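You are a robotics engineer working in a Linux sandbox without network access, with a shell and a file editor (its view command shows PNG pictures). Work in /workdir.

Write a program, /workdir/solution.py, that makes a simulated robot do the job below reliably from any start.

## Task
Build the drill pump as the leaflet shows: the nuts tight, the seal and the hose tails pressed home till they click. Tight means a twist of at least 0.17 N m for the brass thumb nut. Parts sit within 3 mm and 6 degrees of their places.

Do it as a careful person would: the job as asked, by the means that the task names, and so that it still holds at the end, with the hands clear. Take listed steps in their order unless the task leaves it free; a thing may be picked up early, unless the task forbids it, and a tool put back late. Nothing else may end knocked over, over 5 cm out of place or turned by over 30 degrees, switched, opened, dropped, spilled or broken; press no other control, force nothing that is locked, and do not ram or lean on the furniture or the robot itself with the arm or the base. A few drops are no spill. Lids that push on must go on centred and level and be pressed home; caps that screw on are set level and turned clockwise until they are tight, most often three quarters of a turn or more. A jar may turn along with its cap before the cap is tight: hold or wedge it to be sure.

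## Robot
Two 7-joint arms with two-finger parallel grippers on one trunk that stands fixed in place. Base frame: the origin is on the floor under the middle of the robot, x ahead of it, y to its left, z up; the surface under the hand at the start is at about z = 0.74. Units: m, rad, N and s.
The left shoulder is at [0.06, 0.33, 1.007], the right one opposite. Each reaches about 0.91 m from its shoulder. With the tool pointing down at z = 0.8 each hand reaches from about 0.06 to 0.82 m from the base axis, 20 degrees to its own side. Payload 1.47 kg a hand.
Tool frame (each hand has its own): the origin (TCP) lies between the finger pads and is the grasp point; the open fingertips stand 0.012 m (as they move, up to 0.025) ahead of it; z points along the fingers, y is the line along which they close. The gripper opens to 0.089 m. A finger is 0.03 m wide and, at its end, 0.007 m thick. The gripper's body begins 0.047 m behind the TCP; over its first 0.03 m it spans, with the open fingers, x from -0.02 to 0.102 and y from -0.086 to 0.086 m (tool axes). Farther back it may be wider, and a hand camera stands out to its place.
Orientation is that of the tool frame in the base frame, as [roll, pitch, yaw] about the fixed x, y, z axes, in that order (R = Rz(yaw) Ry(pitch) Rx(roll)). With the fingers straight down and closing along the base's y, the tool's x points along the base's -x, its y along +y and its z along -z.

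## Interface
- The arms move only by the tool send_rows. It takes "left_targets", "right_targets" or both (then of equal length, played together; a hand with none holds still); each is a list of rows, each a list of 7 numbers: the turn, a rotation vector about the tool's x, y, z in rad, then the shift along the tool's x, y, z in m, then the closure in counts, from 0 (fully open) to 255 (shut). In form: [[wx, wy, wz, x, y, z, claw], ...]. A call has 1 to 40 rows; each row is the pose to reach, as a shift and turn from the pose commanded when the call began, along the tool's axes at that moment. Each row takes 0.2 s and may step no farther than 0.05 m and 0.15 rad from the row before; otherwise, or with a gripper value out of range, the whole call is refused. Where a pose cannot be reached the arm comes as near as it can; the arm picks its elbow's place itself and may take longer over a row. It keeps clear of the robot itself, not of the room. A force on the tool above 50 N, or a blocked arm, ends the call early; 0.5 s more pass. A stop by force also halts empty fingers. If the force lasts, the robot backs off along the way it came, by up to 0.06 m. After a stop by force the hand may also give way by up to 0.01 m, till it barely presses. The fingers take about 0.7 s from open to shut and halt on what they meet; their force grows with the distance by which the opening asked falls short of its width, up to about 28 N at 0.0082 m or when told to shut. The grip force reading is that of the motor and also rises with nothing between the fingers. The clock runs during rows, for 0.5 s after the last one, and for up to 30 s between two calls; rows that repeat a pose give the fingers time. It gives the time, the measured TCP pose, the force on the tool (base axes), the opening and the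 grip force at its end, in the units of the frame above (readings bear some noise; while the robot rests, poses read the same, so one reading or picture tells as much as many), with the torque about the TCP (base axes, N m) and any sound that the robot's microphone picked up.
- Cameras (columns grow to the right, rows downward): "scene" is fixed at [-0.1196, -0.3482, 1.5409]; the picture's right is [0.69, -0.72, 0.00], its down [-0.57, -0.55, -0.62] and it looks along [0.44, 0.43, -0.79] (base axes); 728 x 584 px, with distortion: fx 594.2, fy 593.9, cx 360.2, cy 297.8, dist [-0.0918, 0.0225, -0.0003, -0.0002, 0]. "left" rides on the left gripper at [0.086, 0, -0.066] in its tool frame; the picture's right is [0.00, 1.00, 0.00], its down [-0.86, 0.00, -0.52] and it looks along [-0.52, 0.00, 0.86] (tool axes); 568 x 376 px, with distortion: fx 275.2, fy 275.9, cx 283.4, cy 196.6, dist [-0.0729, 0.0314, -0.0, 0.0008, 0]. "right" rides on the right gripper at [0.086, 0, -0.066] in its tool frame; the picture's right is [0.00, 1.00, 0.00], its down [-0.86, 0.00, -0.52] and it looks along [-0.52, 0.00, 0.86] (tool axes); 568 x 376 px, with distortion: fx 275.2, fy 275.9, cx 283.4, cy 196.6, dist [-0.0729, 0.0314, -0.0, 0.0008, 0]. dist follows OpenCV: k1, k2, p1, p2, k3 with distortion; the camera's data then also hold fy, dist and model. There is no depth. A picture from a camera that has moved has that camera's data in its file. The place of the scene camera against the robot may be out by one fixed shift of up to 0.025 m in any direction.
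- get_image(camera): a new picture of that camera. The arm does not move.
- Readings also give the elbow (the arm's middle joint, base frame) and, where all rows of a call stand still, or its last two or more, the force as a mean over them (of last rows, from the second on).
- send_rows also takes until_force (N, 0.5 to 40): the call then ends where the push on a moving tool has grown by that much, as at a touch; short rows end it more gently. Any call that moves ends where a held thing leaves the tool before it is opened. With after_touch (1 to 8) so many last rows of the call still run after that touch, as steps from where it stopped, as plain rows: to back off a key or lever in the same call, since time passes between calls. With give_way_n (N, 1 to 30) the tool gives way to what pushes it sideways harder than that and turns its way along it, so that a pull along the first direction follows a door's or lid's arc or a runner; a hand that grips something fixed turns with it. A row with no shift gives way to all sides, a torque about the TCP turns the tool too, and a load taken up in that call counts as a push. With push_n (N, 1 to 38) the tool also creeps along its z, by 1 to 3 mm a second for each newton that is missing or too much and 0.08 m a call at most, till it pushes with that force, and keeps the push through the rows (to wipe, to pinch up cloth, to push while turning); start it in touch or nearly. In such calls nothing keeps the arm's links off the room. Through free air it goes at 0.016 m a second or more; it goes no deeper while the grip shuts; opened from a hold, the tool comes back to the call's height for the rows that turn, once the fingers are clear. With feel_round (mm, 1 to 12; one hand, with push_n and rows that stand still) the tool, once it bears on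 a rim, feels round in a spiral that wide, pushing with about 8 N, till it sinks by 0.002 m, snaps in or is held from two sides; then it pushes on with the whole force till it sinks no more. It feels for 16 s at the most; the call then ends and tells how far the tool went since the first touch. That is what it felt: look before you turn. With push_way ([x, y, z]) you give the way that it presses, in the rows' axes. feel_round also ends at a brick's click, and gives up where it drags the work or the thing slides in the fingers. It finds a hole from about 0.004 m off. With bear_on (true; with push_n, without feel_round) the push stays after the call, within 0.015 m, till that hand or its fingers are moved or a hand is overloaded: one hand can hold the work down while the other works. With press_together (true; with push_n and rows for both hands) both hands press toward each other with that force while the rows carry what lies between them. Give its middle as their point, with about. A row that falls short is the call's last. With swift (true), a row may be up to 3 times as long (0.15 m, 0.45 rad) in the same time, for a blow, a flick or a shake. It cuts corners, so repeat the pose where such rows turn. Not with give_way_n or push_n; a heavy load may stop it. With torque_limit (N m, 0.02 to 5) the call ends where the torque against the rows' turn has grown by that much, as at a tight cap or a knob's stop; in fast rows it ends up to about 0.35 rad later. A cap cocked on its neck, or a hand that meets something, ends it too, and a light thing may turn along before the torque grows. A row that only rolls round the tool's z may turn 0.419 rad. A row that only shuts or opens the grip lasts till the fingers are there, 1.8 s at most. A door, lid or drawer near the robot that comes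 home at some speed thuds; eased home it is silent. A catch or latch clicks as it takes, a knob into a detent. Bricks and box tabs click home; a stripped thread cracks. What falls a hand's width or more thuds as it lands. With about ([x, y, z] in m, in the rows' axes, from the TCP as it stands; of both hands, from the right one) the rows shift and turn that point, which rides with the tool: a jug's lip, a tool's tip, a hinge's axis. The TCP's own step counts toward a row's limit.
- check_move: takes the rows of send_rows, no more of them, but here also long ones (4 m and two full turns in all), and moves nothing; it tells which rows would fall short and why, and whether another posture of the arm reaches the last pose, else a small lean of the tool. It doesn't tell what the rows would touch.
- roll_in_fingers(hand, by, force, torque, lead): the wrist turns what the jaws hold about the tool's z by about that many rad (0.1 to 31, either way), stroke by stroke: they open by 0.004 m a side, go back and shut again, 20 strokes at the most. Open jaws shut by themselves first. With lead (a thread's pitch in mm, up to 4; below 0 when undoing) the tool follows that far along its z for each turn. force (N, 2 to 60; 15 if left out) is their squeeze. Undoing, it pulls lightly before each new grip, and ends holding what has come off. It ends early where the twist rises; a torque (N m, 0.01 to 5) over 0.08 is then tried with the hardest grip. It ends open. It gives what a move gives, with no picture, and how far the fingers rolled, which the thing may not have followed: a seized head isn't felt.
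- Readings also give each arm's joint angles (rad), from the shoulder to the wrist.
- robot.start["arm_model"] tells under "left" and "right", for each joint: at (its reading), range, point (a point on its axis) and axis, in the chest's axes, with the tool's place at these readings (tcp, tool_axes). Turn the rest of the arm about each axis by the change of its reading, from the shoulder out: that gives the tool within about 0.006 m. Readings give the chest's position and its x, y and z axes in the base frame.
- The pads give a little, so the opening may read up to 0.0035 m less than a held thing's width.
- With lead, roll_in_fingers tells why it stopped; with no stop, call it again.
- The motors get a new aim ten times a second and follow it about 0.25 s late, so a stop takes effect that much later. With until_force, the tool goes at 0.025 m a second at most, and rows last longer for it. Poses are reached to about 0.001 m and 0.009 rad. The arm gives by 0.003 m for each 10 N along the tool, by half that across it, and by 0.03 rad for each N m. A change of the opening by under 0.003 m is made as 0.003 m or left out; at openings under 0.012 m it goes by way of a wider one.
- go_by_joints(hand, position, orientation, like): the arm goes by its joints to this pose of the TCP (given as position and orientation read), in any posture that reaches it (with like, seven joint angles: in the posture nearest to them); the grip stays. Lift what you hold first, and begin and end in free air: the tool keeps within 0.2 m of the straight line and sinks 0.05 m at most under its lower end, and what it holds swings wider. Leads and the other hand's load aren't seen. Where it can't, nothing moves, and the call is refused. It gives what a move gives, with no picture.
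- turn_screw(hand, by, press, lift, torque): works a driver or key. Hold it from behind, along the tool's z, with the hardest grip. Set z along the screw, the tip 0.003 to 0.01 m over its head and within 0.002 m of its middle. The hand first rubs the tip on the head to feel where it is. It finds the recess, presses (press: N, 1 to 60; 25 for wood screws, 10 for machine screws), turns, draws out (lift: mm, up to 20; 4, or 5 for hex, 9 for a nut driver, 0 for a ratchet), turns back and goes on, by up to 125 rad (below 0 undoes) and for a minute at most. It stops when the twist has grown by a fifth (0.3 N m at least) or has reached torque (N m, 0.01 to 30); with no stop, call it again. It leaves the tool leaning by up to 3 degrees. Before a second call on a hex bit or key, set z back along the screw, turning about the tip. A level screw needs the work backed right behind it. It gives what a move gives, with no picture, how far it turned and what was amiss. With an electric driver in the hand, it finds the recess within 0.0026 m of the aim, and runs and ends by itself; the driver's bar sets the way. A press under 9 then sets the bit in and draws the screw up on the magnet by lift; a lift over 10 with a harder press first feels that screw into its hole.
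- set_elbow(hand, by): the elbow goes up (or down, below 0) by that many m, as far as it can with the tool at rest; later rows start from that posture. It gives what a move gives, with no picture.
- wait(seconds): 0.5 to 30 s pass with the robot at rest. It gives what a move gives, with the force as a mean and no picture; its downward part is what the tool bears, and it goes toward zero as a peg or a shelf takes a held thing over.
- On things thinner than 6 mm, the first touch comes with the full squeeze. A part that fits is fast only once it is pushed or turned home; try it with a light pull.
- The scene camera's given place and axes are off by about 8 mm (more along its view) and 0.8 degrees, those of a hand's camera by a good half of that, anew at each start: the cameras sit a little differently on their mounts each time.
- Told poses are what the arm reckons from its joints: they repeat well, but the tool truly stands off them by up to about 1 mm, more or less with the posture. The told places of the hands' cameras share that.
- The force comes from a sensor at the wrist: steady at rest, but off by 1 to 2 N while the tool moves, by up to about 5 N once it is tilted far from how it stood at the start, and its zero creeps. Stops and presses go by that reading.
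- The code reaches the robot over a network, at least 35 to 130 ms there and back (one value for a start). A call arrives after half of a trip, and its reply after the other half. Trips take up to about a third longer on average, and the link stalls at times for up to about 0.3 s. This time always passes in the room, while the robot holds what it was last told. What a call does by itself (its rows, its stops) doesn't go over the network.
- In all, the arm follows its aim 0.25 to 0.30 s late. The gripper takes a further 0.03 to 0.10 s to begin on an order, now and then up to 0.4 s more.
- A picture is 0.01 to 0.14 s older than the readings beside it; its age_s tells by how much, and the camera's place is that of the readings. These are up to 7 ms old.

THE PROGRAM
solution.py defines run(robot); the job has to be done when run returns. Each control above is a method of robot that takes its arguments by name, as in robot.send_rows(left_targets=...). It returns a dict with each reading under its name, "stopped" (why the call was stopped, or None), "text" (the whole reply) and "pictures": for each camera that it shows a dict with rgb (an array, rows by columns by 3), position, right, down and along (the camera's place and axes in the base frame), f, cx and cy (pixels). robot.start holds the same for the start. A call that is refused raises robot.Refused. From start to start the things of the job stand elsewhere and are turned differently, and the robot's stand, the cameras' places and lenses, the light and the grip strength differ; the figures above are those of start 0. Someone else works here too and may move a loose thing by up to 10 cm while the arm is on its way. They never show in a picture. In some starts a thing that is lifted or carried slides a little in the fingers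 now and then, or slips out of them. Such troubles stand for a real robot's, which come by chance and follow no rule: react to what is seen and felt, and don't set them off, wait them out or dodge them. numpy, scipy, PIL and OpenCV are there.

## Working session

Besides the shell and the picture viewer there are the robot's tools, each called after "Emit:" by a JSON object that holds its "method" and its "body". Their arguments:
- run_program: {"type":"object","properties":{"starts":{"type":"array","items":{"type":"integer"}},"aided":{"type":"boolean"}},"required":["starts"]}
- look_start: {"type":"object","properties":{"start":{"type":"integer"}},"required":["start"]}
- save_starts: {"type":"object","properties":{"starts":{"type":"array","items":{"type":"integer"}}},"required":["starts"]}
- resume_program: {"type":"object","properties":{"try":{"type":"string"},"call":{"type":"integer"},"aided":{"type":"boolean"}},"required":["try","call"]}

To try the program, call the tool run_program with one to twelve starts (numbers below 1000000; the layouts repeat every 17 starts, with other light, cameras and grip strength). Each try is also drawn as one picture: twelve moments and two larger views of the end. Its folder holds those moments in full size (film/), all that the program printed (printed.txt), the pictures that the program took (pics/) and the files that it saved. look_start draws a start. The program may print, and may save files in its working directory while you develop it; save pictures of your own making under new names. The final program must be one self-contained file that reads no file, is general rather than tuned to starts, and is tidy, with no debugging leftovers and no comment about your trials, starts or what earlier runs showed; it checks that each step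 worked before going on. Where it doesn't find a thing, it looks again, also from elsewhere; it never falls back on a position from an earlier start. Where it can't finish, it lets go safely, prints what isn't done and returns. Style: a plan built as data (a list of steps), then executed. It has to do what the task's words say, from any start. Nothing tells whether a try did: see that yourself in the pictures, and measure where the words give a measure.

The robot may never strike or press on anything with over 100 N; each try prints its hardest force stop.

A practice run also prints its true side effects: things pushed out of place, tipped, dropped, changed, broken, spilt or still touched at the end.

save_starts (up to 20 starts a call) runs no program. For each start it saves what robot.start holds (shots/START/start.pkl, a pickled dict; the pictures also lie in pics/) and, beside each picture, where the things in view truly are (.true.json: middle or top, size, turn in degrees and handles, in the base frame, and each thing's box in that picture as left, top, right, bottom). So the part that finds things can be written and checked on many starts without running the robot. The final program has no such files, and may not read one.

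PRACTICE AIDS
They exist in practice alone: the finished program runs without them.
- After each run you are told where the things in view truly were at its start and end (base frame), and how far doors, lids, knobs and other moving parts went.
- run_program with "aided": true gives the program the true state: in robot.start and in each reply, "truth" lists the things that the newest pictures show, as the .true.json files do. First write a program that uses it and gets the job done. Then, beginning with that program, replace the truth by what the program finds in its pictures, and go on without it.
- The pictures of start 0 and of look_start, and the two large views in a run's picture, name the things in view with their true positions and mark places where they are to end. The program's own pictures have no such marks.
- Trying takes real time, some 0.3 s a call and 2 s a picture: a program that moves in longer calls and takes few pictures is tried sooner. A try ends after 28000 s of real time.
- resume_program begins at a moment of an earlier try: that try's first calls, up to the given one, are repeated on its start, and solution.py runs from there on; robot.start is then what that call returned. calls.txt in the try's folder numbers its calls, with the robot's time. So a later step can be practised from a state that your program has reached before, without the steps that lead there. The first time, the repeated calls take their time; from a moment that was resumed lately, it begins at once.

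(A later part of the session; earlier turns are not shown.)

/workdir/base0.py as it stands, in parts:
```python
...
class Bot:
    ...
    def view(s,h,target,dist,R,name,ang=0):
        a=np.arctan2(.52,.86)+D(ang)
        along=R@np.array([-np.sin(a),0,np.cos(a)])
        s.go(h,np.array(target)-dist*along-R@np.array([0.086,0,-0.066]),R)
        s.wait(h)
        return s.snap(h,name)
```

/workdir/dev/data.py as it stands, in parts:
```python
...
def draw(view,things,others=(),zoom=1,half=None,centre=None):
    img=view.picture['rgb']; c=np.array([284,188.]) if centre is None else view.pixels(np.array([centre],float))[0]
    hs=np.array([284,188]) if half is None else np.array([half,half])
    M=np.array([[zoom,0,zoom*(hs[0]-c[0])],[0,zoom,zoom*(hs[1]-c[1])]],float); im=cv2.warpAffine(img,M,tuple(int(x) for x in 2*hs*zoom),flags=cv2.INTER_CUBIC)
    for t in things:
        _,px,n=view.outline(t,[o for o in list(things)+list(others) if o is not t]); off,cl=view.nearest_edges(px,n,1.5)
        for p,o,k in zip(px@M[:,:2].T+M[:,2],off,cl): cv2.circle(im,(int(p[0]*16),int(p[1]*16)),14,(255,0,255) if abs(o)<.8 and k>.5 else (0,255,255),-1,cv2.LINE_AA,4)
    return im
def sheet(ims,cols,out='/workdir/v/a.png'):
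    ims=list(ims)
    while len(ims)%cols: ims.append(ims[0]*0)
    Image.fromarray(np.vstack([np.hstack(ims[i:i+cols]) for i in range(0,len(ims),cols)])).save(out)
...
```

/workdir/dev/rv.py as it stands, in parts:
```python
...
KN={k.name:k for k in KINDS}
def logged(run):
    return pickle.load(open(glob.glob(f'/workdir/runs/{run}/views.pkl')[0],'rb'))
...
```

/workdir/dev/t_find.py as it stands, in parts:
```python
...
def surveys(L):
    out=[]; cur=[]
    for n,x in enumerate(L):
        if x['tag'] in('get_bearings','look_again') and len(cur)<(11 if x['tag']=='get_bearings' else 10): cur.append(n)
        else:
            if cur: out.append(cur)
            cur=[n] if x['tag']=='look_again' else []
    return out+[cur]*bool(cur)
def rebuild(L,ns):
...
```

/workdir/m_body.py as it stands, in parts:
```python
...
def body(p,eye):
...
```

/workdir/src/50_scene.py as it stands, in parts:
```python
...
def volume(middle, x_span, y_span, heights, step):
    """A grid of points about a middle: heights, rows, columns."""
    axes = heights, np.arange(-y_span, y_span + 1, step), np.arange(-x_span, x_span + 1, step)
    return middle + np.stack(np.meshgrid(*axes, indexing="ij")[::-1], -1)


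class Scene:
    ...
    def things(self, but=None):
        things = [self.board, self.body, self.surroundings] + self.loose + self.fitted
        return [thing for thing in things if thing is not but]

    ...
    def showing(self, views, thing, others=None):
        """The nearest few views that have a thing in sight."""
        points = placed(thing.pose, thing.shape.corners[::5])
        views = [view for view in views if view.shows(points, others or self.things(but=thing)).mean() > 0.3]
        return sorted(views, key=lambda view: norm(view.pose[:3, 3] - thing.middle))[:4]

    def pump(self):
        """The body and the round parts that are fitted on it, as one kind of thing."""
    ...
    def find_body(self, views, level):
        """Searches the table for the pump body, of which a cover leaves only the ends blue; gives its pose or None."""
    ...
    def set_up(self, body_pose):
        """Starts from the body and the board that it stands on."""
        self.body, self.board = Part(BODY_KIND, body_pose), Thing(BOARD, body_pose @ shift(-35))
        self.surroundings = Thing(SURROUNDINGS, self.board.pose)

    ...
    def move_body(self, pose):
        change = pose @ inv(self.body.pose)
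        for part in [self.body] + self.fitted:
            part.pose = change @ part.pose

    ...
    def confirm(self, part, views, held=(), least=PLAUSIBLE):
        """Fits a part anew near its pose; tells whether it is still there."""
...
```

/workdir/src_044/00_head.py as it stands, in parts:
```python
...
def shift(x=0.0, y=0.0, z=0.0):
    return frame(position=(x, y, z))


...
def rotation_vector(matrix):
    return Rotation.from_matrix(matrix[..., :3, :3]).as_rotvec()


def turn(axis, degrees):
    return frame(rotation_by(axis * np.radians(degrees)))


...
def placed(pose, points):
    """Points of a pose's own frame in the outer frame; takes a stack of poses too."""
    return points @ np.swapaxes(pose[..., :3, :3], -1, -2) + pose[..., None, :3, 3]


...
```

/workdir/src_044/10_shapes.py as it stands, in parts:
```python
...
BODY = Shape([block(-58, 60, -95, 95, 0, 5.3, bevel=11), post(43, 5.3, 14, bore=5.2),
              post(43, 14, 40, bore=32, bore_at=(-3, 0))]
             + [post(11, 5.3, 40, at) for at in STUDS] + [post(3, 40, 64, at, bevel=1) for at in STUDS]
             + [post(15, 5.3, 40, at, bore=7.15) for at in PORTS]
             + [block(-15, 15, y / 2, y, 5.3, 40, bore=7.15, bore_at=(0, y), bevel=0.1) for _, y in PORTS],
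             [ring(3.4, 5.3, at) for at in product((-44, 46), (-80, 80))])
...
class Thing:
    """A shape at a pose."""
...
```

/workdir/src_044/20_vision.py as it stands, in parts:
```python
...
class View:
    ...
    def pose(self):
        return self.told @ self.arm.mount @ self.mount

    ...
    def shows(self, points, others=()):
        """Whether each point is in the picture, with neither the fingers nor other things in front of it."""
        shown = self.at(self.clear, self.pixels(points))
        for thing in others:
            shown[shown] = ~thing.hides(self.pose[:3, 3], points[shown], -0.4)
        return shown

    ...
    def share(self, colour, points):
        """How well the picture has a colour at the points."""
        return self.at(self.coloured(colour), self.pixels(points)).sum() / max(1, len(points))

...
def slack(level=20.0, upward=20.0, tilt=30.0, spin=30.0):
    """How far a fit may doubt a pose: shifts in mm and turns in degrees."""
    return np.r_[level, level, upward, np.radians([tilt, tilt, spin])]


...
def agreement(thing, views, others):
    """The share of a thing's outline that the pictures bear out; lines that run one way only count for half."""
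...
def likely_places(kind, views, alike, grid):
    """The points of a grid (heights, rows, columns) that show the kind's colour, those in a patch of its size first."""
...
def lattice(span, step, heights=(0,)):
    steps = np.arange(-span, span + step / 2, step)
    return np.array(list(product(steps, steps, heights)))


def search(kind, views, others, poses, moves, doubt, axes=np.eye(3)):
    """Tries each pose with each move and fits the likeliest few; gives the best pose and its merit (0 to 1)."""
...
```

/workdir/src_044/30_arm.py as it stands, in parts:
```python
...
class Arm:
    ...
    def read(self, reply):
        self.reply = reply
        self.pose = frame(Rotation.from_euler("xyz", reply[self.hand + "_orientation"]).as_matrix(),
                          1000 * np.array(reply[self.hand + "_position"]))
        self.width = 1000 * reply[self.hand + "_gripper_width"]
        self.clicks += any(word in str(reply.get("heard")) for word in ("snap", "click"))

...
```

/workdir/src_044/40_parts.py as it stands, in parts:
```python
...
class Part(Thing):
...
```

```bash
cd /workdir; cat dev/t_find.py dev/rv.py dev/t_moved.py dev/log.py; cat src/20_vision.py
```

```text
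# re-runs the logged surveys; prints parts that are misplaced
exec(open('/workdir/dev/rv.py').read())
def surveys(L):
    out=[]; cur=[]
    for n,x in enumerate(L):
        if x['tag'] in('get_bearings','look_again') and len(cur)<(11 if x['tag']=='get_bearings' else 10): cur.append(n)
        else:
            if cur: out.append(cur)
            cur=[n] if x['tag']=='look_again' else []
    return out+[cur]*bool(cur)
def rebuild(L,ns):
    last=L[min(ns[-1]+1,len(L)-1)]; arms={}
    for h in('left','right'):
        y=next((y for y in L[11:] if y['hand']==h),None)
        if y is None: return None
        a=arms[h]=FakeArm(h); a.mount,a.white_balance,a.chain=y['mount'],y['wb'],Chain(ST,h)
    V=[]; T=[]
    for n in ns:
        x=L[n]; a=arms[x['hand']]; a.pose,a.width=x['pose'],x['width']; V.append(View(x['picture'],a))
        for t in x['truth']:
            if 'centre' in t and not any(u['name']==t['name'] and norm(np.subtract(u['centre'],t['centre']))<.015 for u in T): T.append(t)
    sc=Scene(list(arms.values())); sc.set_up(last['body']); sc.board.pose=sc.surroundings.pose=last['board']
    sc.fitted=[Part(KN[k],p) for k,p in last['fitted']]
    return sc,V,T
def report(sc,T):
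    line=''
    for p in sc.loose:
        c=placed(p.pose,np.array([[0,0,p.shape.middle[2]]]))[0]; t=min((t for t in T if p.kind.name in t['name']),key=lambda t:norm(1000*np.array(t['centre'])-c),default=None)
        if t is None: line+=f' [{p.kind.name} untold]'; continue
        d=norm(1000*np.array(t['centre'])-c); tilt=angle_between(p.pose[:3,2],Z)
        if d>(10 if p.kind in(COVER_KIND,GASKET_KIND) else 4.5) or abs(tilt-t['tilt'])>10: line+=f" [{p.kind.name[-5:]} d{d:.0f} tilt{tilt:.0f}/{t['tilt']} m{p.merit:.2f}]"
    return line+''.join(' MISSING '+k.name for k in KINDS if sc.missing(k))
if sys.argv[0].endswith('t_find.py'):
  for run in sorted(sum((glob.glob('/workdir/runs/'+a+'*') for a in sys.argv[1:]),[])):
    L=logged(run.split('/')[-1])
    for ns in surveys(L)[:int(os.environ.get('N',3))]:
        r=rebuild(L,ns)
        if r is None: continue
        sc,V,T=r; t0=time.time(); sc.find_pump(V); sc.take_stock(V,12)
        print(run[-11:],ns[0],report(sc,T),'%.0fs'%(time.time()-t0),flush=True)
# replay of logged views
exec(open('/workdir/dev/data.py').read())
KN={k.name:k for k in KINDS}
def logged(run):
    return pickle.load(open(glob.glob(f'/workdir/runs/{run}/views.pkl')[0],'rb'))
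def restore(x):
    a=FakeArm(x['hand']); a.pose,a.width,a.mount,a.white_balance=x['pose'],x['width'],x['mount'],x['wb']; a.chain=Chain(ST,x['hand'])
    v=View(x['picture'],a); sc=Scene([a])
    if x['body'] is not None:
        sc.set_up(x['body']); sc.board.pose=sc.surroundings.pose=x['board']
    sc.loose=[Part(KN[n],p) for n,p in x['loose']]; sc.fitted=[Part(KN[n],p) for n,p in x['fitted']]
    held=Part(KN[x['held'][0]],a.pose@inv(x['held'][1])) if x['held'] else None
    return v,sc,held
if __name__=='__main__' and sys.argv[0].endswith('rv.py'):
    L=logged(sys.argv[1]); ims=[]; mode=os.environ.get('M','')
    for n in sys.argv[2:]:
        x=L[int(n)]; v,sc,held=restore(x)
        th=[] if 'n' in mode else [t for t in [sc.body,held]+sc.fitted+sc.loose if t]
        z=float(os.environ.get('Z',0))
        im=draw(v,th,zoom=z,half=int(200/z),centre=placed(x['pose'],np.array([[0,0,float(os.environ.get('D',55))]]))[0]) if z else draw(v,th)
        cv2.putText(im,n,(4,16),0,0.6,(255,255,0),2); ims.append(im)
    sheet(ims,min(len(ims),3 if z else 2))
exec(open('/workdir/dev/pics.py').read())
run='044_start141'; sc,arms,N=first_scene(run); home=sc.body.pose.copy(); print(home[:3,3].round(1))
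for first in sys.argv[1:]:
    sc.body.pose=home.copy()
    sc.fitted=[Part(k,home@s) for k,s in [(ROTOR_KIND,ROTOR_SEAT)]+[(VANE_KIND,s) for s in VANE_SEATS]+[(GASKET_KIND,shift(z=40)),(COVER_KIND,shift(z=43))]+[(NUT_KIND,shift(*s,50)) for s in STUDS]]
    V=[pic_view(run,n,arms) for n in N[N.index(first):][:10]]; t0=time.time()
    near=sc.showing(V,sc.body); ok=sc.confirm(sc.body,near); print(first,'confirm',ok,round(sc.body.merit,2))
    sc.find_pump(V); print('   m%.2f'%sc.body.merit); print('   ->',sc.body.pose[:3,3].round(1),'yaw %.1f'%np.degrees(rotation_vector(sc.body.pose)[2]),'agreement %.2f'%agreement(sc.body,sc.showing(V,sc.body),sc.things()),'%.0fs'%(time.time()-t0))
    p=sc.check_seat(NUT_KIND,sc.body.pose@shift(*STUDS[2],56),V); print('   nut',p and p.pose[:3,3].round(1))


# ---- development logging
import pickle, time as _time
LOG = dict(views=[], truth=[], f=open('log.txt', 'w'), t0=_time.time())
def say(*a):
    print(*a, file=LOG['f'], flush=True)
def r1(x, n=1): return np.round(np.array(x, float), n).tolist()
def pstr(P): return f"{r1(P[:3,3])} tilt{angle_between(P[:3,2],Z):.1f} yaw{np.degrees(np.arctan2(P[1,0],P[0,0])):.1f}"
_call = Arm.call
def call(self, control, **a):
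    n = LOG['n'] = LOG.get('n', 0) + 1
    try: _call(self, control, **a)
    except Trouble as x: say('   refused', x); raise
    r = self.reply; opts = ' '.join(f'{k[:5]}{v}' for k, v in a.items() if k in ('until_force', 'feel_round', 'by', 'push_n'))
    extra = [l for l in r['text'].split('\n') if l.split(':')[0].split(' ')[0] not in ('time_s', 'chest') and not l.startswith(('left_', 'right_', 'left joints', 'right joints', 'stops so far', 'strokes'))]
    extra = ['FORCE' if 'changed by as much' in e else e[:110] for e in extra]
    if extra or 'by' in a or VERBOSE:
        say(f"   t{r['time_s']:.0f} {self.hand[0]} {opts} at {r1(self.pose[:3,3])} w{self.width:.1f} F{r[self.hand+'_force']} j3 {r[self.hand+'_joint angles'][2]}", *extra)
VERBOSE = False
_way = way_across
def way_across(arm, relief, start, goal, points):
    rows = _way(arm, relief, start, goal, points)
    if rows is None: say('   NOWAY', pstr(start), pstr(goal)); pickle.dump((arm.hand, relief, start, goal, points), open('noway.pkl', 'wb')) if 0 else 0
    return rows
def reaches(self, poses, _r=Arm.reaches):
    ok = _r(self, poses)
    if not ok:
        some = [poses[k] for k in np.unique(np.linspace(0, len(poses) - 1, 40).round().astype(int))]
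        say('   NOREACH', len(some), pstr(poses[0]), pstr(poses[-1]), self.reply[self.hand + '_joint angles'], self.robot.check_move(**self.targets(some))['text'][:400])
    return ok
Arm.reaches = reaches
Arm.call = call
def look(self):
    r = self.robot.get_image(camera=self.hand); v = View(r['pictures'][self.hand], self)
    LOG['truth'] = r.get('truth') or []; job = LOG['job']; sc = job.scene
    LOG['views'].append(dict(hand=self.hand, picture=r['pictures'][self.hand], pose=self.pose, width=self.width, truth=LOG['truth'], tag=LOG.get('tag'), step=LOG.get('step'),
        mount=self.mount, wb=self.white_balance, body=sc.body and sc.body.pose, board=sc.board and sc.board.pose, loose=[(p.kind.name, p.pose) for p in sc.loose], fitted=[(p.kind.name, p.pose) for p in sc.fitted],
        held=job.move and (job.move.part.kind.name, job.move.grip)))
    v.number = len(LOG['views']) - 1
    return v
Arm.look = look
def true_of(part):
    T = [t for t in LOG['truth'] if part.kind.name in t['name'] and 'centre' in t]
    if not T: return ''
    t = min(T, key=lambda t: norm(1000 * np.array(t['centre']) - part.middle))
    c = placed(part.pose, part.shape.middle[None])[0]
    return f"err{r1(c - 1000 * np.array(t['centre']))}" + (f" tilt{angle_between(part.pose[:3,2],Z):.0f}/{t.get('tilt')}" if abs(angle_between(part.pose[:3,2],Z) - t.get('tilt', 0)) > 5 else '')
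_confirm = Scene.confirm
def confirm(self, part, views, held=(), **k):
    old = part.pose; ok = _confirm(self, part, views, held, **k)
    if len(views) == 1 and part is self.body and (norm(part.pose[:3,3]-old[:3,3]) > 1.5 or not ok): say(f"   v{views[0].number} confirm {part.kind.name} {ok} m{part.merit:.2f} moved{r1(part.pose[:3,3]-old[:3,3])}{r1(np.degrees(rotation_vector(part.pose@inv(old))))} {true_of(part)}")
    return ok
Scene.confirm = confirm
_rotor = Scene.fit_rotor
def fit_rotor(self, views, held=()):
    _rotor(self, views, held); T = {t['name']: t.get('yaw') for t in LOG['truth']}
    say(f"   v{views[0].number} rotor turn {self.rotor_turn:.1f} true {'pump rotor' in T and 'pump body' in T and (T['pump rotor'] - T['pump body'] + 45) % 90 - 45}")
Scene.fit_rotor = fit_rotor
_seat = Scene.check_seat
def check_seat(self, kind, seat, views):
    p = _seat(self, kind, seat, views)
    if p is None or len(views) > 1 or kind is NUT_KIND: say(f"   v{views[0].number} seat {kind.name} {p and round(float(p.pose[2,3]-seat[2,3]),1)} {true_of(Part(kind, seat))}")
    return p
Scene.check_seat = check_seat
_stock = Scene.take_stock
def take_stock(self, *a):
    _stock(self, *a); say('   stock', pstr(self.body.pose), [(p.kind.name[-5:], round(float(p.merit), 2)) for p in self.loose if p.merit < 0.5], 'missing', [k.name for k in KINDS if self.missing(k)])
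Scene.take_stock = take_stock
def wrap(name, before=None, after=None):
    f = getattr(Job, name)
    def g(self, *a):
        LOG['job'] = self; old = LOG.get('tag'); LOG['tag'] = name; b = before and before(self, *a)
        try: r = f(self, *a)
        except Trouble as x:
            if not hasattr(x, 'told'): x.told = 1; say('   TROUBLE in', name, x, f'w{self.arm.width:.1f}')
            raise
        finally: LOG['tag'] = old
        after and after(self, b, *a); return r
    setattr(Job, name, g)
def step_note(self, step):
    LOG['step'] = step.words; say(f"== {step.words} (t{self.arm.reply['time_s']:.0f}, real {_time.time()-LOG['t0']:.0f}, v{len(LOG['views'])})")
wrap('do', step_note)
wrap('pick'); wrap('line_up', lambda s, m: say(f"  pick {m.part.kind.name} {m.arm.hand} cost{m.cost:.1f} final={m.is_final} part {pstr(m.part.pose)} tooltilt {angle_between((m.part.pose@m.grip)[:3,2],-Z):.0f}>{angle_between((m.goal@m.grip)[:3,2],-Z):.0f}"))
wrap('let_go', lambda s: say(f"   let go at {pstr(s.arm.pose@inv(s.move.grip))} w{s.arm.width:.1f}"))
def grip_note(self, old, view):
    P = inv(self.move.grip); O = inv(old); mid = self.move.part.shape.middle[None]
    say(f"   v{view.number} grip m{self.move.part.merit:.2f} slid{r1((placed(P,mid)-placed(O,mid))[0])}{r1(np.degrees(rotation_vector(P@inv(O))))} {true_of(self.move.part)}")
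wrap('check_grip', lambda s, v: s.move.grip, grip_note)
for _n in ('tighten', 'press', 'insert', 'see_tilt', 'choose_move', 'lay_down', 'look_again', 'put_in', 'get_bearings', 'stand_over', 'free_hand'): wrap(_n)
_carry = Job.carry
DROPPED = []; RNG = np.random.default_rng()
def carry(self):
    if sum(w.startswith('DROP') and w[4:] in LOG['step'] for w in SKIP) > DROPPED.count(LOG['step']):
        DROPPED.append(LOG['step']); arm = self.arm
        rows = self.way(arm.pose, self.move.goal @ self.move.grip, 20)
        arm.travel(rows[:max(1, int(len(rows) * RNG.uniform(0, 1.15)))])
        arm.set_opening(self.move.hold.opening); arm.set_opening(0); say('   DROPPED at', pstr(arm.pose @ inv(self.move.grip))); raise Trouble('dropped on purpose')
    _carry(self)
Job.carry = carry
wrap('push_free', lambda s, p: say(f"  PUSH {p.arm.hand} cost{p.cost:.1f} {r1(p.start[:3,3])} by {r1(p.way)} top={p.is_on_top}"))
_close = Scene.look_closely
def look_closely(self, part, view, **k):
    old = part.pose; ok = _close(self, part, view, **k)
    say(f"   v{view.number} {'side' if k else 'close'} {part.kind.name} {ok} m{part.merit:.2f} moved{r1(part.pose[:3,3]-old[:3,3])}{r1(np.degrees(rotation_vector(part.pose@inv(old))),0)} {true_of(part)}"); return ok
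Scene.look_closely = look_closely
_bear = Job.get_bearings
def get_bearings(self, step):
    if 'ASSUME' not in SKIP: return _bear(self, step)
    sc = self.scene; self.views_about(self.arms[0], (0, 0, BOARD_LEVEL), OVERVIEWS[:1])
    t = next(t for t in LOG['truth'] if t['name'] == 'pump body')
    sc.set_up(shift(*1000 * np.array(t['centre']) - (1, 0, 32)) @ turn(Z, t['yaw'] + 90))
    for s in LOG['plan']:
        if any(w in s.words for w in SKIP if w not in ('vane', 'seal', 'tail')) and s.kind and not sc.fitted_at(s.kind, sc.body.pose @ s.seat): sc.fitted.append(Part(s.kind, sc.body.pose @ s.seat))
    views = self.survey(sc.body.pose[:3, 3]); pair = [sc.body, sc.board]; old = sc.body.pose
    fit(pair, views, pair + sc.fitted, (8, 6, 4, 3, 2, 1.5, 1.5), slack(3, 1, 0.1, 2), cameras=self.arms); sc.surroundings.pose = sc.board.pose
    new, sc.body.pose = sc.body.pose, old; sc.move_body(new)
    sc.find_pump(views); sc.take_stock(views, 12)
Job.get_bearings = get_bearings
_do = Job.do
SHOVES = []
def do(self, step):
    if any(w.startswith('SHOVE') and w[5:] in step.words for w in SKIP):
        sc, arm = self.scene, self.arm; back = (inv(sc.board.pose) @ sc.body.pose)[0, 3] > 50; SHOVES.append(1)
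        d = (-1 if back else 1); length = RNG.uniform(30, 62)
        start = sc.body.pose @ shift(-d * 80, RNG.uniform(-12, 12), 20 + fingertips(0)) @ pointing(180 * back)
        try:
            self.approach(arm, start, 0, 90); arm.feel(start, 5)
            arm.follow(arm.rows(arm.pose, shift(d * (22 - 14 * back + length)) @ arm.pose, stride=6), until_force=25)
            arm.follow(arm.rows(arm.pose, shift(-d * 8) @ arm.pose)); arm.rise(BOARD_LEVEL + 165); print('shoved on purpose', round(d * length))
        except Trouble as x: print('no shove', x)
    return _do(self, step)
Job.do = do
_run = run
def run(robot):
    global make_plan
    plan = LOG['plan'] = make_plan(); make_plan = lambda: [s for s in plan if not any(w in s.words for w in SKIP)]
    try: _run(robot)
    finally: pickle.dump(LOG['views'], open('views.pkl', 'wb')); print('real', round(_time.time() - LOG['t0']))
# ---------------------------------------------------------------- pictures

class View:
    """A picture of a hand's camera, taken at rest."""

    def __init__(self, picture, arm):
        self.arm, self.picture = arm, picture
        axes = squared_up([picture["right"], picture["down"], picture["along"]]).T
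        self.told = frame(axes, 1000 * np.array(picture["position"]))
        self.image = cv2.GaussianBlur(picture["rgb"].astype(np.float32), (0, 0), 0.6)
        self.fingers = Thing(fingers(round(arm.width)), arm.pose)
        self.mount = np.eye(4)          # what the arm was off by in this posture
        self.clear = self.beside([self.fingers])

    @property
    def pose(self):
        return self.told @ self.arm.mount @ self.mount

    def lens(self, local):
        """Pixels of points given in the camera's frame."""
        picture = self.picture
        k1, k2, p1, p2, k3 = picture["dist"]
        x, y = np.clip(local[:, :2] / np.maximum(local[:, 2:], 1), -1.5, 1.5).T
        r = x * x + y * y
        gain = 1 + r * (k1 + r * (k2 + r * k3))
        return np.stack([picture["f"] * (x * gain + 2 * p1 * x * y + p2 * (r + 2 * x * x)) + picture["cx"],
                         picture["fy"] * (y * gain + p1 * (r + 2 * y * y) + 2 * p2 * x * y) + picture["cy"]], 1)

    def pixels(self, points):
        return self.lens(placed(inv(self.pose), points))

    def at(self, image, pixels):
        """An image's values at the pixels; those outside it read its border."""
        return image[np.clip(np.rint(pixels[..., 1]).astype(int), 0, image.shape[0] - 1),
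                     np.clip(np.rint(pixels[..., 0]).astype(int), 0, image.shape[1] - 1)]

    def beside(self, things):
        """An image that is true away from the things and from the picture's border."""
        mask = np.zeros(self.image.shape[:2], np.uint8)
        mask[2:-2, 2:-2] = 1
        for thing in things:
            for hull in thing.shape.hulls:
                cv2.fillConvexPoly(mask, cv2.convexHull(self.pixels(placed(thing.pose, hull)).astype(np.int32)), 0)
        return cv2.erode(mask, np.ones((7, 7), np.uint8)) > 0

    def shows(self, points, others=()):
        """Whether each point is in the picture, with neither the fingers nor other things in front of it."""
        shown = self.at(self.clear, self.pixels(points))
        for thing in others:
            shown[shown] = ~thing.hides(self.pose[:3, 3], points[shown], -0.4)
        return shown

    def coloured(self, colour):
        """An image of how well each pixel has a colour (0 to 1)."""
        return colour(*np.moveaxis(self.image * self.arm.white_balance.astype(np.float32) + 4, 2, 0))

    def share(self, colour, points):
        """How well the picture has a colour at the points."""
        return self.at(self.coloured(colour), self.pixels(points)).sum() / max(1, len(points))

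    @cached_property
    def grain(self):
        """An image of complex numbers: the edges' strength (up to 1) at twice the angle of their normal."""
        slope = cv2.Sobel(self.image, -1, 1, 0) / 8 + 1j * cv2.Sobel(self.image, -1, 0, 1) / 8
        return ndimage.gaussian_filter(np.sum(slope ** 2, 2) / (np.sum(abs(slope) ** 2, 2) + 60), 1.0)

    def outline(self, thing, others):
        """A thing's edge points that should show here: in its frame, as pixels, and the edges' normals."""
        eye = (inv(thing.pose) @ self.pose)[:3, 3]
        edges = thing.shape.outline(eye)
        edges = edges[~thing.shape.hides(eye, edges[:, :3], -0.3)]
        edges = edges[self.shows(placed(thing.pose, edges[:, :3]), others)]
        pixels = self.pixels(placed(thing.pose, edges[:, :3]))
        along = unit(self.pixels(placed(thing.pose, edges[:, :3] + 0.1 * edges[:, 3:])) - pixels)
        return edges[:, :3], pixels, along[:, ::-1] * (-1, 1)

    def nearest_edges(self, pixels, normals, reach):
        """How far along each normal the likeliest edge lies, and how clear it is (0 to 1)."""
        if not len(pixels):
            return np.zeros(0), np.zeros(0)
        steps = np.arange(-reach - 1, reach + 1.01, 0.5)
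        spots = pixels[:, None] + steps[:, None] * normals[:, None]
        aside = (normals[:, ::-1] * (-1, 1))[:, None]
        profile = sum(cv2.remap(self.image, (spots + k * aside).astype(np.float32), None, cv2.INTER_CUBIC)
                      for k in (-1, 0, 1)) / 3
        slope, steps = norm(profile[:, 2:] - profile[:, :-2], axis=2), steps[2:-2]
        before, here, after = slope[:, :-2], slope[:, 1:-1], slope[:, 2:]
        peaks = here * ((here >= before) & (here >= after))
        best = np.arange(len(pixels)), np.argmax(np.sqrt(peaks) * np.exp(-0.5 * (steps / reach) ** 2), 1)
        bend = np.minimum(before[best] - 2 * here[best] + after[best], -1e-6)
        offsets = steps[best[1]] + 0.25 * np.clip((before[best] - after[best]) / bend, -2, 2)
        return offsets, np.clip(peaks[best] / 6 - 0.5, 0, 1)


def moved_by(thing, step, axes):
    """The thing's pose after a shift and a turn about its middle, both given along the axes."""
    middle = thing.middle
    return frame(rotation_by(axes @ step[3:]), middle + axes @ step[:3]) @ shift(*-middle) @ thing.pose


def slack(level=20.0, upward=20.0, tilt=30.0, spin=30.0):
    """How far a fit may doubt a pose: shifts in mm and turns in degrees."""
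    return np.r_[level, level, upward, np.radians([tilt, tilt, spin])]


def fit(things, views, others, reaches, doubt, axes=np.eye(3), cameras=(), camera_doubt=slack(6, 6, 1, 1)):
    """Moves the things, and the mounts of some arms or views, until the outlines lie on the pictures' edges."""
    doubt = np.r_[np.tile(doubt, len(things)), np.tile(camera_doubt, len(cameras))]
    total = np.zeros(len(doubt))
    for reach in reaches:
        slopes, offsets, clarity = [], [], []
        for (k, thing), view in product(enumerate(things), views):
            points, pixels, normals = view.outline(thing, [t for t in others if t is not thing])
            found = view.nearest_edges(pixels, normals, reach)
            points = placed(thing.pose, points)
            local = placed(inv(view.pose), points)
            by_local = np.stack([np.sum((view.lens(local + 0.1 * axis) - pixels) * normals, 1) / 0.1
                                 for axis in np.eye(3)], 1)
            by_base = by_local @ view.pose[:3, :3].T
            rows = np.zeros((len(points), len(total) // 6, 6))
            rows[:, k] = np.hstack([by_base @ axes, np.cross(points - thing.middle, by_base) @ axes])
            for place, camera in enumerate(cameras, len(things)):
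                if camera in (view, view.arm):
                    rows[:, place] = -np.hstack([by_local, np.cross(local, by_local)])
            slopes.append(rows.reshape(len(points), len(total)))
            offsets.append(found[0])
            clarity.append(found[1])
        slopes, offsets, clarity = map(np.concatenate, (slopes, offsets, clarity))
        step = np.zeros(len(total))
        for scale in np.array([4, 2, 1, 1, 1]) * max(0.3, reach / 6):
            weighted = slopes.T * clarity / (1 + ((offsets - slopes @ step) / scale) ** 2)
            step = np.linalg.solve(weighted @ slopes + np.diag(doubt ** -2), weighted @ offsets - total / doubt ** 2)
        total += step
        for thing, own in zip(things, step.reshape(-1, 6)):
            thing.pose = moved_by(thing, own, axes)
        for camera, own in zip(cameras, step.reshape(-1, 6)[len(things):]):
            camera.mount = camera.mount @ frame(rotation_by(own[3:]), own[:3])


def agreement(thing, views, others):
    """The share of a thing's outline that the pictures bear out; lines that run one way only count for half."""
    ways = np.array(polar(1.0, np.arange(0, 180, 22.5)))
    borne = count = 0
    for view in views:
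        _, pixels, normals = view.outline(thing, [t for t in others if t is not thing])
        offsets, clarity = view.nearest_edges(pixels, normals, 1.5)
        weights = (normals @ ways) ** 4
        shares = clarity / (1 + (offsets / 0.8) ** 4) @ weights / (weights.sum(0) + 0.5)
        borne, count = borne + len(pixels) * (shares.mean() + shares.min()) / 2, count + len(pixels)
    return borne / (count + 10)


def ramp(value, low, high):
    return np.clip((value - low) / (high - low), 0, 1)


def blue(r, g, b):
    return ramp(b / r, 1.02, 1.25)


def green(r, g, b):
    return ramp(g / np.maximum(r, b), 1.1, 1.3)


def red(r, g, b):
    return ramp(r / g, 1.5, 1.9) * ramp(b / g, 0.55, 0.75)


def brass(r, g, b):
    return np.maximum(ramp(b / g, 0.62, 0.42), ramp(g, 190, 230) * ramp(b / g, 0.95, 0.85)) * ramp(r / g, 0.8, 0.9)


def dark(r, g, b):
    return np.maximum(ramp(b / r, 0.75, 0.9) * ramp(g, 125, 85), ramp(g, 55, 35)) * ramp(b / r, 1.5, 1.3)


def grey(r, g, b):
    return ramp(b / r, 0.5, 0.7) * ramp(b, 12, 24) * ramp(g, 205, 175)


def pale(r, g, b):
    return ramp(b / r, 0.85, 0.97) * ramp(b / r, 1.3, 1.15) * ramp(g, 120, 190)


BOARD_COLOUR = np.array([135.0, 105.0, 85.0])


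def attitudes(tilts, spins=(0,)):
    """Ways for a thing to lie: every tilt towards all sides, with every spin about its own axis."""
    found = []
    for tilt in tilts:
        bearings = np.linspace(0, 360, 1 + int(22 * np.sin(np.radians(tilt))), endpoint=False)
        found += [turn(Z, bearing) @ turn(Y, tilt) @ turn(Z, spin) for bearing in bearings for spin in spins]
    return found


def likely_places(kind, views, alike, grid):
    """The points of a grid (heights, rows, columns) that show the kind's colour, those in a patch of its size first."""
    points = grid.reshape(-1, 3)
    votes, count = 0, 0.5
    for view in views:
        shown = view.shows(points)
        votes = votes + shown * view.at(view.coloured(kind.colour) * view.beside(alike), view.pixels(points))
        count = count + shown
    share = (votes / count).reshape(grid.shape[:3])
    cells = kind.shape.radius / norm(grid[0, 0, 1] - grid[0, 0, 0])
    inner, outer = (ndimage.gaussian_filter(share, (0, size, size), mode="nearest").ravel()
                    for size in (cells / 2.5, cells))
    patch = np.where(inner > 0.05, inner - 1.3 * outer, -1)
    while patch.max() > -1:
        place = points[patch.argmax()]
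        patch[norm(points[:, :2] - place[:2], axis=1) < 1.1 * kind.shape.radius] = -1
        yield place


def resting(shape, attitude):
    """The pose of a shape that lies so on the plane z = 0, its middle over the origin."""
    corners, middle = placed(attitude, shape.corners), placed(attitude, shape.middle[None])[0]
    return shift(-middle[0], -middle[1], -corners[:, 2].min()) @ attitude


def lattice(span, step, heights=(0,)):
    steps = np.arange(-span, span + step / 2, step)
    return np.array(list(product(steps, steps, heights)))


def search(kind, views, others, poses, moves, doubt, axes=np.eye(3)):
    """Tries each pose with each move and fits the likeliest few; gives the best pose and its merit (0 to 1)."""
    middle = Thing(kind.shape, poses[0]).middle
    core = kind.shape.core[::1 + len(kind.shape.core) // 30]
    cues = [(view, cv2.blur(view.coloured(kind.colour), (3, 3)),
             view.pixels(middle + moves)[:, None] - view.pixels(middle[None])) for view in views]
    guesses = []
    for pose in poses:
        score = np.zeros(len(moves))
        for view, colour, slides in cues:
            _, pixels, normals = view.outline(Thing(kind.shape, pose), [])
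            every = slice(None, None, 1 + len(pixels) // 120)
            wanted = (normals[every, 0] - 1j * normals[every, 1]) ** 2
            score += (view.at(view.grain, pixels[every] + slides) @ wanted).real / (len(wanted) + 10)
            score += 0.4 * view.at(colour, view.pixels(placed(pose, core)) + slides).mean(1)
        guesses.append((score.max(), shift(*moves[score.argmax()]) @ pose))
    best, merit = None, -1.0
    for rank, (_, pose) in enumerate(sorted(guesses, key=lambda guess: -guess[0])[:20]):
        if rank > 3 and not 0.3 < merit < 0.62:         # clearly there, or clearly not
            break
        thing = Thing(kind.shape, pose)
        fit([thing], views, others, (4, 3, 2, 1.5), doubt, axes)
        points = placed(thing.pose, core)
        hue = np.concatenate([view.at(colour, view.pixels(points[view.shows(points, others)]))
                              for view, colour, _ in cues])
        own = agreement(thing, views, others) * min(1, 0.4 + hue.sum() / (len(hue) + 1))
        if own > merit:
            best, merit = thing.pose, own
    return best, merit
```

```bash
cd /workdir; cat > dev/t_nis.py <<'EOF'
exec(open('/workdir/dev/t_find.py').read())
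run=sys.argv[1]; L=logged(run); S=surveys(L)
for ns in S: print(ns[0], len(ns), L[ns[0]]['step'], end=' | ')
print()
for first in map(int,sys.argv[2:]):
    ns=next(s for s in S if s[0]==first)
    sc,V,T=rebuild(L,ns); x=L[ns[0]]
    sc.set_up(x['body']); sc.board.pose=sc.surroundings.pose=x['board']; sc.fitted=[Part(KN[k],p) for k,p in x['fitted']]; sc.loose=[Part(KN[k],p) for k,p in x['loose']]
    t=next(t for t in T if t['name']=='pump body'); true=1000*np.array(t['centre'])
    print('thought',sc.body.pose[:3,3].round(1),'yaw %.1f'%np.degrees(rotation_vector(sc.body.pose)[2]),'true',true,t['yaw'])
    near=sc.showing(V,sc.body); print('near',len(near),'confirm',near and sc.confirm(sc.body,near),round(sc.body.merit,2))
    kind,grid=sc.pump(),volume((500,0,sc.level),300,350,[20],5)
    print('spots',[s[:2].round().tolist() for s in islice(likely_places(kind,V,[],grid),8)])
    t0=time.time(); pose=sc.find_body(V,sc.level); print('found',pose is not None and (pose[:3,3].round(1),round(np.degrees(rotation_vector(pose)[2]),1)),'%.0fs'%(time.time()-t0))
    if pose is not None:
        sc.move_body(pose); near=sc.showing(V,sc.body); print(len(near),sc.confirm(sc.body,near or V,least=.2),sc.body.merit)
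EOF
OMP_NUM_THREADS=1 python dev/t_nis.py 047_start151 86
```

```text
0 11 find the pump body and the parts | 20 10 lay the gasket on | 30 10 lay the gasket on | 45 10 lay the gasket on | 62 10 tighten nut 1 | 86 10 set hose tail 1 into its port | 96 10 set hose tail 1 into its port | 106 10 set hose tail 1 into its port | 116 10 set hose tail 1 into its port | 126 10 set hose tail 1 into its port | 136 10 set hose tail 1 into its port | 146 10 set hose tail 1 into its port | 156 10 set hose tail 1 into its port | 
thought [433.1 -31.2 752.6] yaw -1.7 true [482. -29. 784.] -88.0
near 4 confirm False 0.1
spots [[470.0, 25.0], [730.0, -160.0], [340.0, -350.0], [475.0, -110.0], [720.0, 75.0], [475.0, -350.0], [200.0, -90.0], [665.0, -45.0]]
found False 178s
```

```bash
cd /workdir; cat >> dev/t_nis.py <<'EOF'
EOF
cat > dev/t_nis2.py <<'EOF'
exec(open('/workdir/dev/t_find.py').read())
run=sys.argv[1]; L=logged(run); S=surveys(L)
print([s[0] for s in S])
for first in map(int,sys.argv[2:]):
    ns=next(s for s in S if s[0]==first)
    sc,V,T=rebuild(L,ns); x=L[ns[0]]
    sc.set_up(x['body']); sc.board.pose=sc.surroundings.pose=x['board']; sc.fitted=[Part(KN[k],p) for k,p in x['fitted']]; sc.loose=[Part(KN[k],p) for k,p in x['loose']]
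    t=next(t for t in T if t['name']=='pump body'); true=shift(*1000*np.array(t['centre'])[:2]-(1,0),sc.level)@turn(Z,t['yaw']+90)
    kind=sc.pump()
    near = sorted(V, key=lambda view: -view.shows(placed(true, BODY.corners)).mean())[:3]
    pose,merit=search(kind,near,[],[true],lattice(3,3),slack(10,10,1,10))
    th=Thing(kind.shape,pose)
    print(first,[V.index(v) for v in near],'merit %.2f'%merit,'agree %.2f'%agreement(th,near,[]),[round(agreement(th,[v],[]),2) for v in V], (pose[:3,3]-true[:3,3]).round(1))
    print('  hue',[round(v.share(blue,placed(pose,kind.shape.core)),2) for v in near])
    sc.move_body(pose); print('  confirm',sc.confirm(sc.body,sc.showing(V,sc.body),least=.2),round(sc.body.merit,2), round(agreement(sc.body,sc.showing(V,sc.body),sc.things()),2))
sheet([draw(v,[th]) for v in near]+[draw(near[0],[])],2)
EOF
OMP_NUM_THREADS=1 python dev/t_nis2.py 047_start151 156 96 86; sed -n 1,227p src/10_shapes.py | grep -n "core" 
```

```text
[0, 20, 30, 45, 62, 86, 96, 106, 116, 126, 136, 146, 156]
156 [2, 5, 8] merit 0.42 agree 0.71 [np.float64(0.67), np.float64(0.75), np.float64(0.75), np.float64(0.57), np.float64(0.73), np.float64(0.68), np.float64(0.63), np.float64(0.71), np.float64(0.66), np.float64(0.73)] [ 0.4  0.  -0.1]
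  hue [np.float32(0.19), np.float32(0.19), np.float32(0.18)]
  confirm True 0.75 0.75
96 [0, 3, 5] merit 0.38 agree 0.68 [np.float64(0.68), np.float64(0.67), np.float64(0.64), np.float64(0.71), np.float64(0.74), np.float64(0.62), np.float64(0.77), np.float64(0.7), np.float64(0.65), np.float64(0.66)] [0.3 0.2 0.5]
  hue [np.float32(0.19), np.float32(0.19), np.float32(0.2)]
  confirm True 0.72 0.72
86 [0, 3, 5] merit 0.42 agree 0.74 [np.float64(0.77), np.float64(0.74), np.float64(0.66), np.float64(0.71), np.float64(0.75), np.float64(0.73), np.float64(0.71), np.float64(0.69), np.float64(0.67), np.float64(0.74)] [0.1 0.1 0.1]
  hue [np.float32(0.21), np.float32(0.16), np.float32(0.2)]
  confirm True 0.77 0.77
60:def solid_core(solid):
104:        self.core = np.vstack([solid_core(solid) for solid in solids])
```

View /workdir/v/a.png

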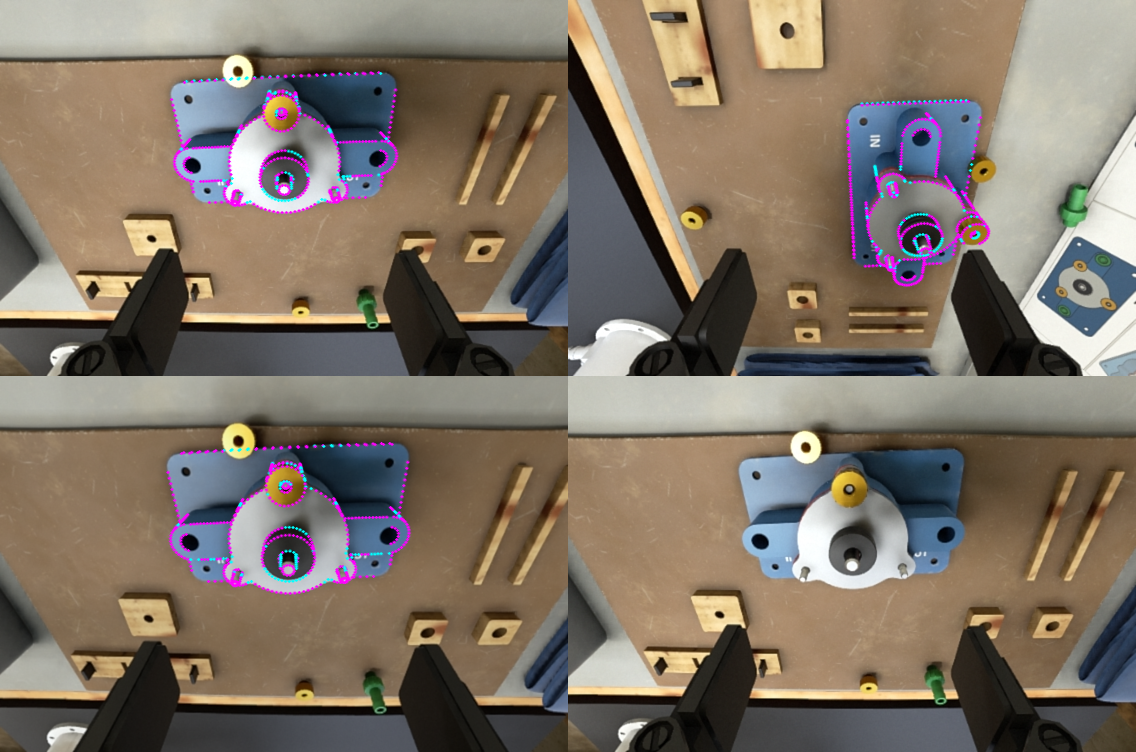

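```bash
cd /workdir; sed -n 55,130p src/10_shapes.py; sed -n 130,227p src/10_shapes.py | head -60; cat dev/data.py | head -20
```

```text
    else:
        outline = list(product((-1, 1), repeat=2))
    return np.array([(*p, z) for p in outline for z in (-1, 1)]) * solid.half + solid.centre


def solid_core(solid):
    """Points well inside the solid's material."""
    if solid.is_round:
        return ring((solid.half[0] + solid.bore) / 2, solid.centre[2], solid.centre[:2])[::2, :3]
    return np.array(list(product((-0.6, 0, 0.6), repeat=3))) * solid.half + solid.centre


def skin(solids, spacing):
    """Points all over the solids' faces."""
    points = []
    for solid in solids:
        grid = np.array(list(product(*[np.linspace(-1, 1, 2 + int(2 * half / spacing)) for half in solid.half])))
        grid = grid[abs(grid).max(1) == 1]
        if solid.is_round:
            grid[:, :2] /= np.maximum(1, norm(grid[:, :2], axis=1, keepdims=True))
        points.append(grid * solid.half + solid.centre)
    return np.vstack(points)


def slab_span(start, way, half):
    """Where rays enter and leave the space between two faces."""
    way = np.where(abs(way) < 1e-9, 1e-9, way)
    return -start / way - half / abs(way), -start / way + half / abs(way)


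def circle_span(start, way, radius):
    """Where rays enter and leave an upright cylinder; a miss leaves before it enters."""
    speed = np.sum(way ** 2, -1) + 1e-12
    middle = -np.sum(start * way, -1) / speed
    square = middle ** 2 - (np.sum(start ** 2, -1) - radius ** 2) / speed
    half = np.sign(square) * np.sqrt(abs(square))
    return middle - half, middle + half


class Shape:
    """Cylinders and boxes along z, with the edges that a picture of them shows."""

    def __init__(self, solids, marks=()):
        self.solids = solids
        self.centre, self.half, self.is_round, self.bore, self.bore_at, _ = map(np.array, zip(*solids))
        self.hulls = [solid_corners(solid) for solid in solids]
        self.corners = np.vstack(self.hulls)
        self.middle = (self.corners.min(0) + self.corners.max(0)) / 2
        self.radius = norm(self.corners - self.middle, axis=1).max()
        self.core = np.vstack([solid_core(solid) for solid in solids])
        edges = [solid_edges(solid) for solid in solids]
        self.edges = np.vstack([own[~np.delete(self.holds(own[:, :3], 0.3), k, 1).any(1)]
                                for k, own in enumerate(edges)] + list(marks))

    def holds(self, points, margin):
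        """For each point and each solid: whether the point lies within the margin of it."""
        local = points[..., None, :] - self.centre
        inside = (abs(local) < self.half + margin).all(-1)
        inside &= ~self.is_round | (norm(local[..., :2], axis=-1) < self.half[:, 0] + margin)
        return inside & (norm(points[..., None, :2] - self.bore_at, axis=-1) > self.bore - max(margin, 1e-6))

    def outline(self, eye):
        """The edges, and the flanks of the cylinders as seen from the eye."""
        flanks = []
        for (x, y, z), (radius, _, height) in zip(self.centre[self.is_round], self.half[self.is_round]):
            distance = np.hypot(eye[0] - x, eye[1] - y)
            if height > 2 and distance > 1.3 * radius:
                bearing = np.degrees(np.arctan2(eye[1] - y, eye[0] - x))
                for side in (-1, 1):
                    dx, dy = polar(radius, bearing + side * np.degrees(np.arccos(radius / distance)))
                    flanks.append(stretch((x + dx, y + dy, z - height), (x + dx, y + dy, z + height), 0.7))
        return np.vstack([self.edges] + flanks)

    def hides(self, eye, points, margin):
        """Whether the shape, grown by the margin, stands between the eye and each point."""
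        start, way = eye - self.centre, (points - eye)[:, None]
        start, way = eye - self.centre, (points - eye)[:, None]
        enter, leave = slab_span(start, way, self.half + margin)
        first, last = circle_span(start[:, :2], way[..., :2], self.half[:, 0] + margin)
        enter = np.maximum(enter.max(-1), np.where(self.is_round, first, 0).clip(0))
        leave = np.minimum(leave.min(-1), np.where(self.is_round, last, 1).clip(None, 1))
        first, last = circle_span(eye[:2] - self.bore_at, way[..., :2], self.bore - margin)
        return ((enter < leave) & ~((self.bore > 0) & (first <= enter) & (leave <= last))).any(1)


STUDS = [polar(46, bearing) for bearing in (0, 120, 240)]
ROTOR_SEAT = shift(z=7)
VANE_SEATS = [turn(Z, 90 * k) @ shift(radius, 0, 16) for k, radius in enumerate((19.1, 19.8, 19.8, 19.8))]
PORTS = [(0, 76), (0, -76)]
RACK = [shift(-100, y) for y in (115, 160, 205, 250)]        # the slots of the vanes' rack, on the board
TABLE, RAILS = -12.0, 10.0          # the tops of the table and of the gasket's rails, from the board's
THREAD = 6.0                        # how far a nut is screwed down

BODY = Shape([block(-58, 60, -95, 95, 0, 5.3, bevel=11), post(43, 5.3, 14, bore=5.2),
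              post(43, 14, 40, bore=32, bore_at=(-3, 0))]
             + [post(11, 5.3, 40, at) for at in STUDS] + [post(3, 40, 64, at, bevel=1) for at in STUDS]
             + [post(15, 5.3, 40, at, bore=7.15) for at in PORTS]
             + [block(-15, 15, y / 2, y, 5.3, 40, bore=7.15, bore_at=(0, y), bevel=0.1) for _, y in PORTS],
             [ring(3.4, 5.3, at) for at in product((-44, 46), (-80, 80))])
BOARD = Shape([block(-165, 165, -290, 290, TABLE, 0, bevel=8), block(-41, 11, 124, 176, 0, 12, bore=5.2, bevel=3),
               block(-120, -80, 95, 270, 0, 9, bevel=3)]
              + [block(-48, -12, y - 18, y + 18, 0, 14, bore=7.75, bevel=3) for y in (-150, -230)]
              + [block(30, 140, y - 4, y + 4, 0, RAILS, bevel=1) for y in (-185, -225)])
ROTOR = Shape([post(5, 0, 7, bevel=1), post(28, 7, 33), post(5, 33, 79, bevel=1.3)],
              [stretch(*placed(turn(Z, bearing), np.array([(10, y, 33), (27, y, 33)])))
               for bearing in (0, 90, 180, 270) for y in (-3.3, 3.3)])
VANE = Shape([block(-8.7, 8.7, -2.5, 2.5, 0, 23.7)])
GASKET = Shape([post(43, 0, 3, bore=35)] + [post(11, 0, 3, at, bore=3.5) for at in STUDS])
COVER = Shape([post(43, 0, 7, bore=5.85), post(13.5, 7, 22, bore=5.85)]
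              + [post(11, 0, 7, at, bore=3.5) for at in STUDS])
NUT = Shape([post(7, 0, 7, bore=3.3, bevel=0.3), post(11.8, 7, 18, bore=3.3, bevel=0.3)])
SEAL = Shape([post(17.2, 0, 7.5, bore=14.8), post(17.2, 7.5, 13, bore=6.2)])
TAIL = Shape([post(6.8, 0.2, 12, bevel=0.3), post(12.2, 12, 24, bevel=0.3), post(6.9, 24, 45, bore=4, bevel=0.3),
              post(6.35, 45, 50, bore=4, bevel=0.3)])

# The room beyond the board's ends that is left to the tub and the shirts.
SURROUNDINGS = Shape([block(-92, 280, 323, 600, TABLE, 74), block(-70, 280, 350, 600, TABLE, 135),
                      block(-175, 280, -600, -318, TABLE, 60)])
SHOULDER = Shape([post(100, -400, 400)])

HAND = [block(-22, 22, -52, 52, -77, -47), block(-37, 37, -52, 52, -150, -77), block(-55, -37, -30, 30, -118, -80),
        block(66, 108, -21, 21, -100, -58), block(37, 87, -15, 15, -125, -85), post(45, -210, -150)]
WIDEST = 88.9
CAMERA = np.array([86.4, 0, -66.4])         # a hand's camera and its line of sight, in the tool's frame
SIGHT = np.array([-0.5173, 0, 0.8558])


def leaflets(foot, slope):
    """The room that is left to the leaflets, which lean back from a line behind the board."""
    return Shape([block(foot + slope * z, 700, -600, 600, TABLE, TABLE + 1.3 * z + 5)
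                  for z in (0, 5, 11, 19, 29, 42, 59, 81, 110, 148, 197)])


def fingertips(opening):
    """How far the fingertips stand ahead of the TCP."""
    return np.sqrt(55 ** 2 - (opening / 2 - 9) ** 2) - 30.04
import pickle,glob,json,sys,time,os
for f in sorted(glob.glob('/workdir/src/*.py')): exec(compile(open(f).read(),f,'exec'))
from PIL import Image
class FakeArm:
    def __init__(s,h): s.hand=h; s.mount=np.eye(4); s.white_balance=np.ones(3)
def load(start):
    d=glob.glob(f'/workdir/runs/0[12][019]_start{start}/data.pkl')[0]; D=pickle.load(open(d,'rb'))
    arms={h:FakeArm(h) for h in('left','right')}; V=[]; T=[]
    for x in D:
        a=arms[x['hand']]; a.pose=x['pose']; a.width=x['width']; v=View(x['picture'],a); v.tag=x['tag']; V.append(v)
        for t in x['truth'] or []:
            if 'centre' in t and not any(u['name']==t['name'] and norm(np.subtract(u['centre'],t['centre']))<.015 for u in T): T.append(t)
    return arms,V,T
def draw(view,things,others=(),zoom=1,half=None,centre=None):
    img=view.picture['rgb']; c=np.array([284,188.]) if centre is None else view.pixels(np.array([centre],float))[0]
    hs=np.array([284,188]) if half is None else np.array([half,half])
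    M=np.array([[zoom,0,zoom*(hs[0]-c[0])],[0,zoom,zoom*(hs[1]-c[1])]],float); im=cv2.warpAffine(img,M,tuple(int(x) for x in 2*hs*zoom),flags=cv2.INTER_CUBIC)
    for t in things:
        _,px,n=view.outline(t,[o for o in list(things)+list(others) if o is not t]); off,cl=view.nearest_edges(px,n,1.5)
        for p,o,k in zip(px@M[:,:2].T+M[:,2],off,cl): cv2.circle(im,(int(p[0]*16),int(p[1]*16)),14,(255,0,255) if abs(o)<.8 and k>.5 else (0,255,255),-1,cv2.LINE_AA,4)
```

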